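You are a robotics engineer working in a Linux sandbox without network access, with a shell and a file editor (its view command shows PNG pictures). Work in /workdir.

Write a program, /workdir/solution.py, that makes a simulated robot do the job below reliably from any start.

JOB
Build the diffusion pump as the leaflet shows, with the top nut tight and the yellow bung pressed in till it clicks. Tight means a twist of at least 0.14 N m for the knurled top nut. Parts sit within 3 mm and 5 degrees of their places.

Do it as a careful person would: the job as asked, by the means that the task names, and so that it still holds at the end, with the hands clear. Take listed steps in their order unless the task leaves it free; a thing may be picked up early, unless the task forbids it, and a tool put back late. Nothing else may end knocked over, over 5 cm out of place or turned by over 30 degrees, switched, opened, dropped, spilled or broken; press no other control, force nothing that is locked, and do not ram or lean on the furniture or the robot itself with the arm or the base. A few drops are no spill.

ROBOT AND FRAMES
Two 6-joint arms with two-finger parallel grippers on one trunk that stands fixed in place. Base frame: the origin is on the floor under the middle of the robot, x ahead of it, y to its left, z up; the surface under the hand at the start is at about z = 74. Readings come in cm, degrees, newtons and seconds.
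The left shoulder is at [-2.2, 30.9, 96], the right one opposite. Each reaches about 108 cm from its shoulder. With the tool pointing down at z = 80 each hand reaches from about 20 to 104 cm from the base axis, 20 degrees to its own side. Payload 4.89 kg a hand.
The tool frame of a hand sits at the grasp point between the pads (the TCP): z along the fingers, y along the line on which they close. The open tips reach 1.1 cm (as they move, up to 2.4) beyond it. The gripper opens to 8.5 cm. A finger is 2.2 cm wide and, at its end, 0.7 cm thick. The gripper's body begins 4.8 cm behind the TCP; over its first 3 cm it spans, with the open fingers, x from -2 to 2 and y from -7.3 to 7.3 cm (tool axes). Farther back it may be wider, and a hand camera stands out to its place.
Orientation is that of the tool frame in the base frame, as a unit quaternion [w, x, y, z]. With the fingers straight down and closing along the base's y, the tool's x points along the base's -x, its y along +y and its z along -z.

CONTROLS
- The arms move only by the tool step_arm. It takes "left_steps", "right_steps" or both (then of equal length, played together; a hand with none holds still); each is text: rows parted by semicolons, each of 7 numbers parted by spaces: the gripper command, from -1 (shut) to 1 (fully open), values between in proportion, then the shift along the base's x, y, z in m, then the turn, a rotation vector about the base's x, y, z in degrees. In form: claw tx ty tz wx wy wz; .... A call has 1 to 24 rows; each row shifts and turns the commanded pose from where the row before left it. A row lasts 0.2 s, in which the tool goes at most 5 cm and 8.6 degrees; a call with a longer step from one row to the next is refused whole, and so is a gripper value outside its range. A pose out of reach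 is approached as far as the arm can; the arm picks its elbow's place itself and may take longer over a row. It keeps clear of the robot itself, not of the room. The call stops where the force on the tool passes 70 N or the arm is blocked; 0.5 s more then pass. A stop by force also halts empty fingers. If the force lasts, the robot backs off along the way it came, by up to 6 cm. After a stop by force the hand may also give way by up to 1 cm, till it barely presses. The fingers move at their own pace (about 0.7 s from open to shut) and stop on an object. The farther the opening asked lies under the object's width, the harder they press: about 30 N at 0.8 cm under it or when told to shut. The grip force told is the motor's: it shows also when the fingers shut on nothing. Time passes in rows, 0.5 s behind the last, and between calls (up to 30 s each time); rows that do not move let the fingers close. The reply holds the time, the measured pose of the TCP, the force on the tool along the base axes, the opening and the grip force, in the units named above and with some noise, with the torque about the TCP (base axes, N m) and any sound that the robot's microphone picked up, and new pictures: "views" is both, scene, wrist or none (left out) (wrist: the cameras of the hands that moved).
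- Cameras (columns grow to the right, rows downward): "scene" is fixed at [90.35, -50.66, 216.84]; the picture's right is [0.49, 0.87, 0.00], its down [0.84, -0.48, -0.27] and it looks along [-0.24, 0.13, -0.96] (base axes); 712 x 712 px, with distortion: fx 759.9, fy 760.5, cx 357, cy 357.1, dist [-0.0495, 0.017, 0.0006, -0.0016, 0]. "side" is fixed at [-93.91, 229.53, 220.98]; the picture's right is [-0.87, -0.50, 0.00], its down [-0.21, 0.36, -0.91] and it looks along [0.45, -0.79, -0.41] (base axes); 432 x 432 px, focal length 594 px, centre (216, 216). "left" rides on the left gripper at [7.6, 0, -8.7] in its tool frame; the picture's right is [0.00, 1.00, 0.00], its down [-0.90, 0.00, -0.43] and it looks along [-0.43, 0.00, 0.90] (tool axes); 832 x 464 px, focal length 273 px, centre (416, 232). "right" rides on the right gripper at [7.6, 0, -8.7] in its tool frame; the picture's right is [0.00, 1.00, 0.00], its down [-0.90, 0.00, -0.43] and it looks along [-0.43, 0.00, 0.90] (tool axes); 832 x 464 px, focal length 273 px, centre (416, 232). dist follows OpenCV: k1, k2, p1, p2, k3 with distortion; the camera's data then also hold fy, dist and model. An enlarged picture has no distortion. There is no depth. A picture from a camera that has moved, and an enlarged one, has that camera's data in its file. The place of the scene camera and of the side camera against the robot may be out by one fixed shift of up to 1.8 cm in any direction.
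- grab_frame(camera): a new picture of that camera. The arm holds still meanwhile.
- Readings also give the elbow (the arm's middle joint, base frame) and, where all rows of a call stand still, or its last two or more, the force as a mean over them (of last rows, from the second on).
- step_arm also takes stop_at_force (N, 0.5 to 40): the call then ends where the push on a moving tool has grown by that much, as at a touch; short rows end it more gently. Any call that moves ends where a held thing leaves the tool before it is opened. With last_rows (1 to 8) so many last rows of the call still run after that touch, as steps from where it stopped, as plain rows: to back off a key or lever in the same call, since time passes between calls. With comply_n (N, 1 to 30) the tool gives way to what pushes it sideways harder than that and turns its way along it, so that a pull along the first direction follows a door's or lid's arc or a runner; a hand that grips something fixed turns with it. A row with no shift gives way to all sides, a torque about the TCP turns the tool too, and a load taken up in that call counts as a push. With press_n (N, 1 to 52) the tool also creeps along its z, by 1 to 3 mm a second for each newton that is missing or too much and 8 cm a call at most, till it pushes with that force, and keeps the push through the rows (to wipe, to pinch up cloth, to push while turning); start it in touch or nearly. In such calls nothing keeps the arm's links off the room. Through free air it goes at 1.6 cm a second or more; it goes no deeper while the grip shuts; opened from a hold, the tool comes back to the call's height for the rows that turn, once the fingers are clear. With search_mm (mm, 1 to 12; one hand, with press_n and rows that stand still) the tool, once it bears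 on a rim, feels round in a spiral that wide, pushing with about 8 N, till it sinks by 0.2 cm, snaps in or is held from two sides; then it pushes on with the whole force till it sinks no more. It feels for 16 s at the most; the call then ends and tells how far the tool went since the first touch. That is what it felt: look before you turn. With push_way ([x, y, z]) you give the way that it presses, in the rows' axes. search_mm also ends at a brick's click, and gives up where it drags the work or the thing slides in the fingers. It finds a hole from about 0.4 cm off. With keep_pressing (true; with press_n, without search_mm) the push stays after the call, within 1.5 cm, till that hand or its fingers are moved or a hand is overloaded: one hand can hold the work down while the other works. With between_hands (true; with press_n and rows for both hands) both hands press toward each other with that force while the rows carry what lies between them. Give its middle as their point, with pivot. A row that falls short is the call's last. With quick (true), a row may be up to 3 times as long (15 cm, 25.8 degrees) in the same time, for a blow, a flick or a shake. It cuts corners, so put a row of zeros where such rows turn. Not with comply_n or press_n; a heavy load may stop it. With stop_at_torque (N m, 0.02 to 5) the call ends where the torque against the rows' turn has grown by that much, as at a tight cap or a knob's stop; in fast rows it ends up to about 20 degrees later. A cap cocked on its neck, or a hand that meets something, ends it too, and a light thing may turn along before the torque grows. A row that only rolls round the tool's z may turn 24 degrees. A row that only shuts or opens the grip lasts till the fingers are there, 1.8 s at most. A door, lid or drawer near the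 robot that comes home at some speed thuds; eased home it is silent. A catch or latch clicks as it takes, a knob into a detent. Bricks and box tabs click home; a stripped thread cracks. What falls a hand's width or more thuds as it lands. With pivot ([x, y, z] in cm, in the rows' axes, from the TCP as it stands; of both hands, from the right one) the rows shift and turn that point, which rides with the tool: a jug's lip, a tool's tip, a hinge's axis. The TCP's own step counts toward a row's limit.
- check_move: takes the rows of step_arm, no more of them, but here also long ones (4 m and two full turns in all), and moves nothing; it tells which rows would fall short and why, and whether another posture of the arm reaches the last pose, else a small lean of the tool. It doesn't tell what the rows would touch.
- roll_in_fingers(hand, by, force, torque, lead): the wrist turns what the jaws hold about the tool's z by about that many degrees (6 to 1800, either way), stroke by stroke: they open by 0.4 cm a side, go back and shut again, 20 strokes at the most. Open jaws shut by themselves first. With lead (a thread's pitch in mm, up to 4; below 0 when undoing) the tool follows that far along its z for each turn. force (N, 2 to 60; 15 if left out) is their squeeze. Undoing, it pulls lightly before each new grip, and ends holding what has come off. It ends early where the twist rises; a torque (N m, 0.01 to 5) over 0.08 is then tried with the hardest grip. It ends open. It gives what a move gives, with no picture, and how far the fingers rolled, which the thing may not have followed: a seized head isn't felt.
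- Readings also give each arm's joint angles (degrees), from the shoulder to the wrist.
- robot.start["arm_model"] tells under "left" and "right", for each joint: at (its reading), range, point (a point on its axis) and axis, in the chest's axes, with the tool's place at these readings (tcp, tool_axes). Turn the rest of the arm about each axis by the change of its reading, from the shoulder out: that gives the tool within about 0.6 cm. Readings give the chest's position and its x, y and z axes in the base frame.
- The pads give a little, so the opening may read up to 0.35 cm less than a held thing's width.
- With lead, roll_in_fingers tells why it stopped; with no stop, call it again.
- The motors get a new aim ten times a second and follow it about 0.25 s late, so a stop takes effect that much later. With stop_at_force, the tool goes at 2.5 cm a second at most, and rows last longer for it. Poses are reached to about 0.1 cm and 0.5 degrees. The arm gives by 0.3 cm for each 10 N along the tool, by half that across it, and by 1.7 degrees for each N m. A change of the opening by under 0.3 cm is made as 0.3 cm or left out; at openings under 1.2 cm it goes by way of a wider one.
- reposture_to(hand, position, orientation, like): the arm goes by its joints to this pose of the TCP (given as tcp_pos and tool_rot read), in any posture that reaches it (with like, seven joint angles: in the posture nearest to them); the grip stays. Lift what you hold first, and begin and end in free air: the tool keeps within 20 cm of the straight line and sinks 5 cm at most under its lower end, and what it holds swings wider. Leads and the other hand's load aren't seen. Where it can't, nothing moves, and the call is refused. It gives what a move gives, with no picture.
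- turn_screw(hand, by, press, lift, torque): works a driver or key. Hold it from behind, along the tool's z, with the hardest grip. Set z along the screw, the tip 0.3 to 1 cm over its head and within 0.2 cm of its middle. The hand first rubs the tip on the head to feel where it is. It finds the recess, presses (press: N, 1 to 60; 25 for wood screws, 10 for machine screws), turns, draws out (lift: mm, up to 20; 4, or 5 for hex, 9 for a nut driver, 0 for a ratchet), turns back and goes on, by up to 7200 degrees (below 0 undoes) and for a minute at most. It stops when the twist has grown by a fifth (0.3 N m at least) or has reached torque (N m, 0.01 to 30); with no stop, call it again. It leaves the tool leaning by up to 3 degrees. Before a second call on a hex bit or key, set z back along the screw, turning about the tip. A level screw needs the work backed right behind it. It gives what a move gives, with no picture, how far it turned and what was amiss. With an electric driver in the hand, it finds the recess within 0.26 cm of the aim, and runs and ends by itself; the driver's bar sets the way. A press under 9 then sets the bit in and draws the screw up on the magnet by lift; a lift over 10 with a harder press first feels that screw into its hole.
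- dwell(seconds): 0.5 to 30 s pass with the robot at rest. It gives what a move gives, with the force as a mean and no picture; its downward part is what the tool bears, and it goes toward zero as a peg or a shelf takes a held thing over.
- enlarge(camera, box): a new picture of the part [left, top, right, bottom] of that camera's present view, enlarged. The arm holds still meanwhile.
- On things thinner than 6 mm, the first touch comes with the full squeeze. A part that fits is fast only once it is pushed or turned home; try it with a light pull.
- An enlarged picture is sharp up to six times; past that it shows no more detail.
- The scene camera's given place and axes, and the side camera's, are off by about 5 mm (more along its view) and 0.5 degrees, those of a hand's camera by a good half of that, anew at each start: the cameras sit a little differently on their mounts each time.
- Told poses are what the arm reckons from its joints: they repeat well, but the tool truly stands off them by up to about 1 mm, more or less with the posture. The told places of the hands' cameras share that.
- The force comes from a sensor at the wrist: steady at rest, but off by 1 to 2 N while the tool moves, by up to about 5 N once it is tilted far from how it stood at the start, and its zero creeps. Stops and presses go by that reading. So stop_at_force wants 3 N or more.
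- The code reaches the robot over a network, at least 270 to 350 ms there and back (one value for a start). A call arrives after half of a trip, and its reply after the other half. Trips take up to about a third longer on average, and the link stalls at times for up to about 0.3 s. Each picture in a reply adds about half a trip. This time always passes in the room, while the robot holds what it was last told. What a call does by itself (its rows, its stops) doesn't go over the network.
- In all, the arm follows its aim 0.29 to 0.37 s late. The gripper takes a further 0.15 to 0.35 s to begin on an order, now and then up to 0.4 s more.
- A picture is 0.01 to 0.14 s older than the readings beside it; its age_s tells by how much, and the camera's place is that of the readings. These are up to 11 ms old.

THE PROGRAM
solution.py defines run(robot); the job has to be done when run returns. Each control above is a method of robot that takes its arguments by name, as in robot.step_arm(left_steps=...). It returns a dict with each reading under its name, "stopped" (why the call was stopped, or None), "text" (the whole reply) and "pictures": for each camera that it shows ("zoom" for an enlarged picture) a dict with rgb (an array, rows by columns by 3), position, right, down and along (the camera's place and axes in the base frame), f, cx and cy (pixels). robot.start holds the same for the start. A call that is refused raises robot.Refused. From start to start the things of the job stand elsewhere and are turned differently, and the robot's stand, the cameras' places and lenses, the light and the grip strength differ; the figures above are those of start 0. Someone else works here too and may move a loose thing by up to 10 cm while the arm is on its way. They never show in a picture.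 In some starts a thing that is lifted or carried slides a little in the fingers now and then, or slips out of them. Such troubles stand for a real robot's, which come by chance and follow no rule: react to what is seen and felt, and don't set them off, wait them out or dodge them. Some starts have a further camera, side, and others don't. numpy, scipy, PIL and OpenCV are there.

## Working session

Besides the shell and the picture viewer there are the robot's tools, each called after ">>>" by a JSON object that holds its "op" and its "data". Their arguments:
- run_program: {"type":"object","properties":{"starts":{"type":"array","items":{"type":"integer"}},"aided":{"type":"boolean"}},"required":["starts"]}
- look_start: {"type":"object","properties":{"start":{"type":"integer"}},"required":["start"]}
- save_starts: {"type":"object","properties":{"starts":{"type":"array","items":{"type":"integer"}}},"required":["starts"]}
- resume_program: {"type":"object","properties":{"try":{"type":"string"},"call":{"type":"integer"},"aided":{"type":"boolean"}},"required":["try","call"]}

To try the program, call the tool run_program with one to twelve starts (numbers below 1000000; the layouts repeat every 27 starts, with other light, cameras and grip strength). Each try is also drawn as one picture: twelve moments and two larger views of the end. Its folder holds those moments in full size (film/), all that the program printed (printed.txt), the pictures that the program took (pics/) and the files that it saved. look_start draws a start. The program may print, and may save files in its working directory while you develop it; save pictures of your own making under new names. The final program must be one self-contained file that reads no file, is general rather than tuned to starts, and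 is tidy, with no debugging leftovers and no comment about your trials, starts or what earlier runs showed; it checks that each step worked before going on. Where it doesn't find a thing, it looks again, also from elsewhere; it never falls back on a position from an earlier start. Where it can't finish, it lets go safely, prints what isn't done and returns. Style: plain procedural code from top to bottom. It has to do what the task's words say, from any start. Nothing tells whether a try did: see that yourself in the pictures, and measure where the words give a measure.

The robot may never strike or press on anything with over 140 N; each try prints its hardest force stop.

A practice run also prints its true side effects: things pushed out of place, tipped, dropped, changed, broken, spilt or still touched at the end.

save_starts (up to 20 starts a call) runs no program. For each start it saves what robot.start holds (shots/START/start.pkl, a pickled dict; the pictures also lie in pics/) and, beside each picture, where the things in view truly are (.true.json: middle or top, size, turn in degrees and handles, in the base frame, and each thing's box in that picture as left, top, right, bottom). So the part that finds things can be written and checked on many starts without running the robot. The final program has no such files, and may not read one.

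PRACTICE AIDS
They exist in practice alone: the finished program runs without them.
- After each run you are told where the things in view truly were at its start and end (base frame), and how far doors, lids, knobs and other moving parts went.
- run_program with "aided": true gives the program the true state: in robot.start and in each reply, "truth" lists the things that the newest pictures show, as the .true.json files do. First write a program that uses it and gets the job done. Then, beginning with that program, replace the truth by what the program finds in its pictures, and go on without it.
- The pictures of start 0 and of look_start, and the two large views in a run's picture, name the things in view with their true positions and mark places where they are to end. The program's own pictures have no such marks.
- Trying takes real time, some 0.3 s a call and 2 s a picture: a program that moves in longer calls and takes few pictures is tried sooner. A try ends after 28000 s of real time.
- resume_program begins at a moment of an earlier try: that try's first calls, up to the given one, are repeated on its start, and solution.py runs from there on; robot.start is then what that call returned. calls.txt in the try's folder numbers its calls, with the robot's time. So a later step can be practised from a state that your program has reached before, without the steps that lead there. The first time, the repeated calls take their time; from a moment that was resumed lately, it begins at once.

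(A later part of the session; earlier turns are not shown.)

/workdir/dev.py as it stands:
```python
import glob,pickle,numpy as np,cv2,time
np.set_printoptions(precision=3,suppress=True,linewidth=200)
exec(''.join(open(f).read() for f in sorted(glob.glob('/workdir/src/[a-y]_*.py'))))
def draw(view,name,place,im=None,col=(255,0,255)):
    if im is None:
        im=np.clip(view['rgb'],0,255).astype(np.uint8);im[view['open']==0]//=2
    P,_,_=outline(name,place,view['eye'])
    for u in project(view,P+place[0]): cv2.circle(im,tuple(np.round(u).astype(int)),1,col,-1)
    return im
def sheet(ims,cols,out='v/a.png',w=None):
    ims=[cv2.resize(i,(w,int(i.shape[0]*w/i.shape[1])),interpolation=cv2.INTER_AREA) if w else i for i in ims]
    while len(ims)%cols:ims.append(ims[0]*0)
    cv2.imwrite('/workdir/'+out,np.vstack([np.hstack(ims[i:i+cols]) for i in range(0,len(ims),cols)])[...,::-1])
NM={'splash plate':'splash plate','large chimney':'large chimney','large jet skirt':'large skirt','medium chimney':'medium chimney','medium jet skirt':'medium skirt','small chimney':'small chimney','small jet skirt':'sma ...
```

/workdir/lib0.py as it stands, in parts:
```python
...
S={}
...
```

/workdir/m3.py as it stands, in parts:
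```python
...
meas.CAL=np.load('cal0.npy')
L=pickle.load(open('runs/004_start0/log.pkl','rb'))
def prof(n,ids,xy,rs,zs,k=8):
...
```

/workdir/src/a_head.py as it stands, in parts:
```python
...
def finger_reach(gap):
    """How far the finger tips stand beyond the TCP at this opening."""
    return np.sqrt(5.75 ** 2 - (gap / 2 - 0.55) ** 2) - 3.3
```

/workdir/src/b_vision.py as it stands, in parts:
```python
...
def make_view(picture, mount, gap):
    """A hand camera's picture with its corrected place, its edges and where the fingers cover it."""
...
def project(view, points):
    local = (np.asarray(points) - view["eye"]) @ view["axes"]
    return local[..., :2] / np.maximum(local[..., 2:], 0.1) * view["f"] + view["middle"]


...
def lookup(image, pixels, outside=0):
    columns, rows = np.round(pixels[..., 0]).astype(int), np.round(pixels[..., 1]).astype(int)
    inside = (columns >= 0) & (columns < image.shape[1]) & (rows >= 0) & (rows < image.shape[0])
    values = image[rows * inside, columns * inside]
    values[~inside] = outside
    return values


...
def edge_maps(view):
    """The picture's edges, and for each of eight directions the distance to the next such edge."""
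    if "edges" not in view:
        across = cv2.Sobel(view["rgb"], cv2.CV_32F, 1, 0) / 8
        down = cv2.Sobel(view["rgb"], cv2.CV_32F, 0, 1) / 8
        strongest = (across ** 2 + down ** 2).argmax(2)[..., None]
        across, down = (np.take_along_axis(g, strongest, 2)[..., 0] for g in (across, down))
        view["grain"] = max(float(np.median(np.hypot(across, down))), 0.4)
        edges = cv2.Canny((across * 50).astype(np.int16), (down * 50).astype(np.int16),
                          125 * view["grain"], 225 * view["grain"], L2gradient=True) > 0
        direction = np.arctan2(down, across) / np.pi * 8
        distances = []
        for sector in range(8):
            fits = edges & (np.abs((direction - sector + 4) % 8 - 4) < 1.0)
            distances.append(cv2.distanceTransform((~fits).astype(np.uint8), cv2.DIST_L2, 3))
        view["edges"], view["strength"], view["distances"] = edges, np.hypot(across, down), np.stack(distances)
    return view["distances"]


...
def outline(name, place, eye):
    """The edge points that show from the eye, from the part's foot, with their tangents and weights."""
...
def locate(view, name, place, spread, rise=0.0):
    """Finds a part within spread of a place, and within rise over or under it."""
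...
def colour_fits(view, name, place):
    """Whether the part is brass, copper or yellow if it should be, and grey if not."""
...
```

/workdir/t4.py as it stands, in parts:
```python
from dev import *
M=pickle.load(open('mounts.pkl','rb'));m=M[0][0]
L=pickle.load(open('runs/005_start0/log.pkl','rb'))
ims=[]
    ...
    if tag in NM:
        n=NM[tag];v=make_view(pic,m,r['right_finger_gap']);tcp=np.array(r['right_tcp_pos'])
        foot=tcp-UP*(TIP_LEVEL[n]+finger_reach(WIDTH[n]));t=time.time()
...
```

View /workdir/v/a.png

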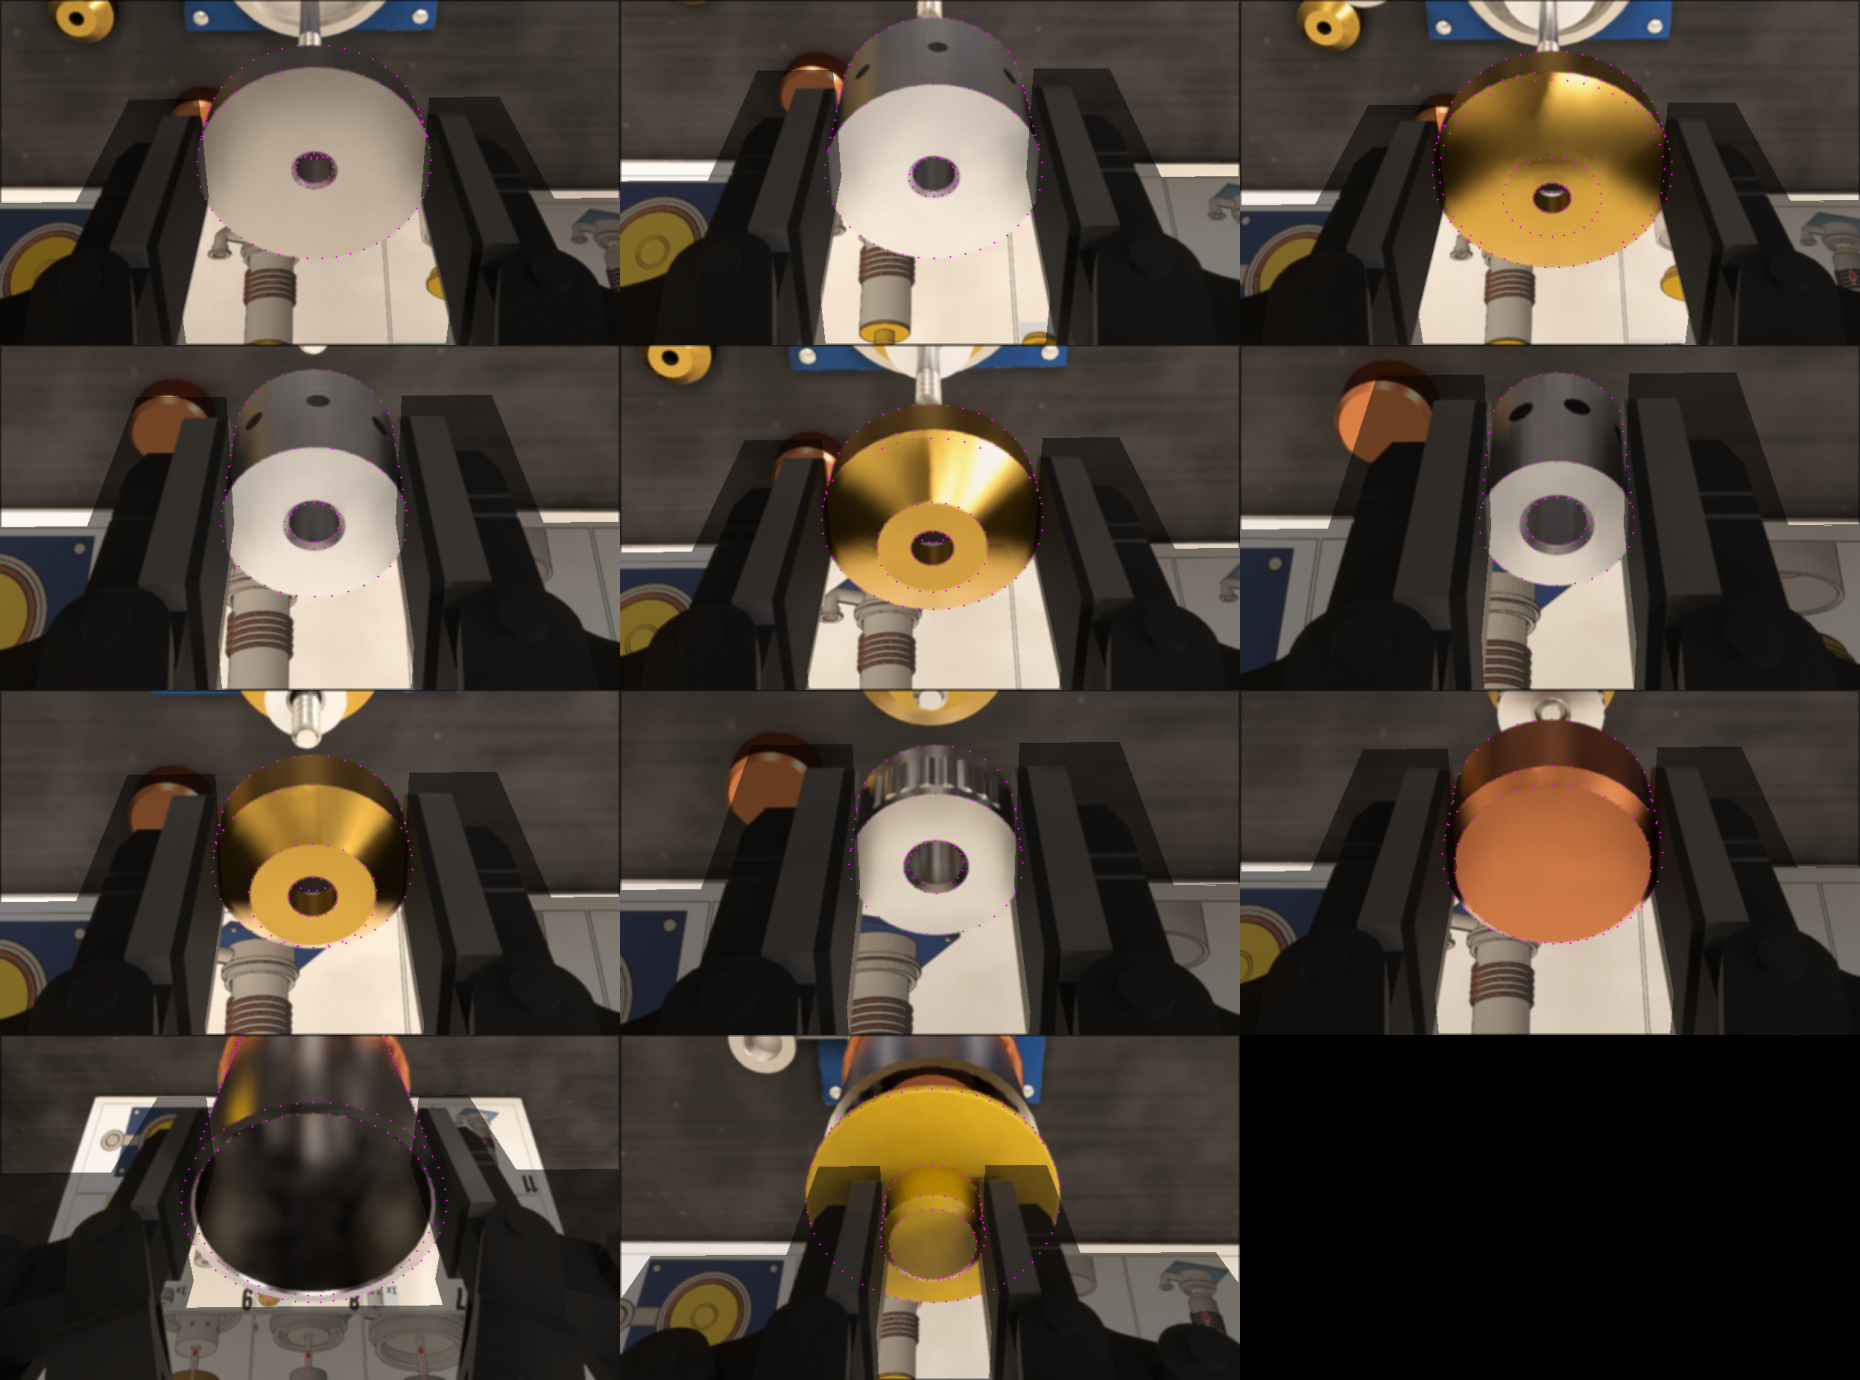

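```bash
cd /workdir && cat > t5.py <<'E'
from dev import *
M=pickle.load(open('mounts.pkl','rb'));m=M[0][0]
D={n:[] for n in PARTS}
for tag,P,pic,r in pickle.load(open('runs/005_start0/log.pkl','rb')):
    if tag in NM:
        n=NM[tag];v=make_view(pic,m,r['right_finger_gap']);tcp=np.array(r['right_tcp_pos'])
        foot=tcp-UP*(TIP_LEVEL[n]+finger_reach(WIDTH[n]))
        sc,pl=locate(v,n,(foot,UP),.5);D[n].append((v,pl));print(n,'hand',round(sc,2),pl[0])
for tag,P,pic,r in pickle.load(open('runs/004_start0/log.pkl','rb')):
    if tag in NM:
        n=NM[tag];v=make_view(pic,m,8.5)
        sc,pl=locate(v,n,(np.r_[P[:2],74],UP),1);print(n,round(sc,2),pl[0][:2]-P[:2],colour_fits(v,n,pl))
        if sc>.45:D[n].append((v,pl))
th=np.arange(0,360,3.)
for n in PARTS:
    out=[]
    for r,z in SECTION[n]:
        if r==0: continue
        rs=r+np.arange(-.2,.201,.01);zs=z+np.arange(-.4,.401,.02);S=np.zeros((len(rs),len(zs)));cnt=0
        for v,pl in D[n]:
            edge_maps(v)
            Pp,_,_=outline(n,pl,v['eye']);k=(abs(np.hypot(Pp[:,0],Pp[:,1])-r)<1e-3)&(abs(Pp[:,2]-z)<1e-3)
            if k.sum()<4:continue
            u=Pp[k]*[1,1,0]/r;cnt+=k.sum()
            pts=pl[0]+rs[:,None,None,None]*u+zs[None,:,None,None]*UP
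            px=project(v,pts);S+=(np.minimum(lookup(v['strength'],px),15)*lookup(v['open'],px)).sum(-1)
        if cnt:
            i,j=np.unravel_index(S.argmax(),S.shape);out.append(f'({r},{z:.2f})->({rs[i]:.2f},{zs[j]:.2f}) {S.max()/cnt:.0f}')
    print(n,'; '.join(out))
ims=[draw(v,n,pl) for n in('barrel','large skirt','bung') for v,pl in D[n][1:3]];sheet(ims,2)
E
python3 t5.py
```

```text
splash plate hand 0.68 [ 66.431 -30.871  91.312]
large chimney hand 0.74 [ 66.566 -30.902  91.308]
large skirt hand 0.47 [ 66.579 -30.881  91.319]
medium chimney hand 0.73 [ 66.508 -30.977  91.389]
medium skirt hand 0.73 [ 66.557 -30.907  91.301]
small chimney hand 0.63 [ 66.425 -30.898  91.431]
small skirt hand 0.77 [ 66.52  -30.883  91.269]
top nut hand 0.64 [ 66.557 -30.871  91.246]
cold cap hand 0.67 [ 66.508 -30.949  91.226]
barrel hand 0.47 [ 66.429 -30.913  91.4  ]
bung hand 0.74 [ 66.384 -30.903  91.296]
small skirt 0.81 [-0.042 -0.063] True
cold cap 0.83 [0.004 0.011] True
small skirt 0.59 [-0.093 -0.036] True
cold cap 0.9 [-0.052  0.022] True
small skirt 0.47 [-0.128 -0.008] True
cold cap 0.88 [-0.103  0.048] True
small skirt 0.85 [-0.012 -0.065] True
cold cap 0.93 [0.034 0.011] True
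splash plate 0.77 [-0.097  0.03 ] True
splash plate 0.87 [-0.13  0.04] True
large chimney 0.83 [-0.042  0.029] True
large chimney 0.83 [-0.088  0.038] True
large skirt 0.45 [-0.046  0.003] True
large skirt 0.59 [-0.094 -0.018] True
medium chimney 0.8 [-0.064 -0.026] True
medium chimney 0.87 [-0.161 -0.034] True
medium skirt 0.77 [-0.007 -0.01 ] True
medium skirt 0.76 [-0.056 -0.011] True
small chimney 0.75 [-0.076 -0.018] True
small chimney 0.83 [-0.143  0.001] True
barrel 0.61 [-0.107 -0.037] True
barrel 0.74 [-0.208 -0.029] True
top nut 0.67 [-0.101 -0.023] True
top nut 0.85 [-0.138 -0.006] True
bung 0.86 [-0.028 -0.029] True
bung 0.79 [-0.115 -0.002] True
splash plate (0.35,0.00)->(0.46,0.40) 9; (2.2,0.00)->(2.13,0.40) 5; (2.2,0.90)->(2.20,0.92) 13; (0.41,0.90)->(0.36,0.82) 15; (0.35,0.84)->(0.36,0.82) 15; (0.35,0.06)->(0.45,0.44) 9
large chimney (1.8,0.00)->(1.80,0.00) 8; (1.8,2.40)->(1.81,2.42) 13; (0.41,2.40)->(0.37,2.34) 15; (0.35,2.34)->(0.35,2.32) 15
large skirt (2.35,0.00)->(2.35,-0.02) 7; (2.35,0.87)->(2.37,0.89) 13; (0.92,1.50)->(0.89,1.86) 3; (0.35,1.50)->(0.34,1.48) 15; (0.35,0.90)->(0.40,0.92) 11; (2.2,0.90)->(2.37,0.92) 13
medium chimney (1.3,0.00)->(1.30,0.00) 6; (1.3,2.20)->(1.30,2.20) 13; (0.41,2.20)->(0.36,2.12) 15; (0.35,2.14)->(0.36,2.12) 15; (0.35,0.06)->(0.15,0.34) 15
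medium skirt (1.9,0.00)->(1.90,-0.02) 7; (1.9,0.87)->(1.91,0.89) 13; (0.92,1.50)->(0.90,1.50) 12; (0.35,1.50)->(0.34,1.50) 15; (0.35,0.90)->(0.40,1.30) 11; (1.75,0.90)->(1.83,0.78) 15
small chimney (0.35,0.00)->(0.15,0.22) 15; (0.9,0.00)->(0.90,0.00) 6; (0.9,2.00)->(0.91,2.00) 13; (0.41,2.00)->(0.36,1.92) 14; (0.35,1.94)->(0.36,1.92) 14; (0.35,0.06)->(0.15,0.22) 15
small skirt (1.5,0.00)->(1.50,0.00) 6; (1.5,0.87)->(1.51,0.89) 10; (0.92,1.50)->(0.91,1.50) 12; (0.35,1.50)->(0.35,1.50) 14; (0.35,0.90)->(0.43,1.30) 10
top nut (0.35,0.00)->(0.54,0.40) 13; (1.1,0.00)->(0.95,0.30) 6; (1.1,1.20)->(1.12,1.22) 13; (0.41,1.20)->(0.36,1.12) 13; (0.35,1.14)->(0.36,1.12) 13; (0.35,0.06)->(0.53,0.42) 13
cold cap (1.65,0.00)->(1.65,0.00) 7; (1.65,1.42)->(1.66,1.40) 14; (1.45,1.60)->(1.65,1.44) 13
barrel (2.6,0.00)->(2.77,-0.28) 3; (2.85,0.00)->(2.71,-0.24) 4; (2.85,12.40)->(2.65,12.40) 12; (2.6,12.40)->(2.63,12.40) 13
bung (2.55,0.00)->(2.59,0.18) 12; (2.9,0.70)->(2.90,0.94) 15; (2.9,0.96)->(2.90,0.94) 13; (1.1,1.00)->(1.09,1.00) 7; (1.1,2.20)->(0.90,2.40) 10; (0.9,2.40)->(0.90,2.40) 10
```

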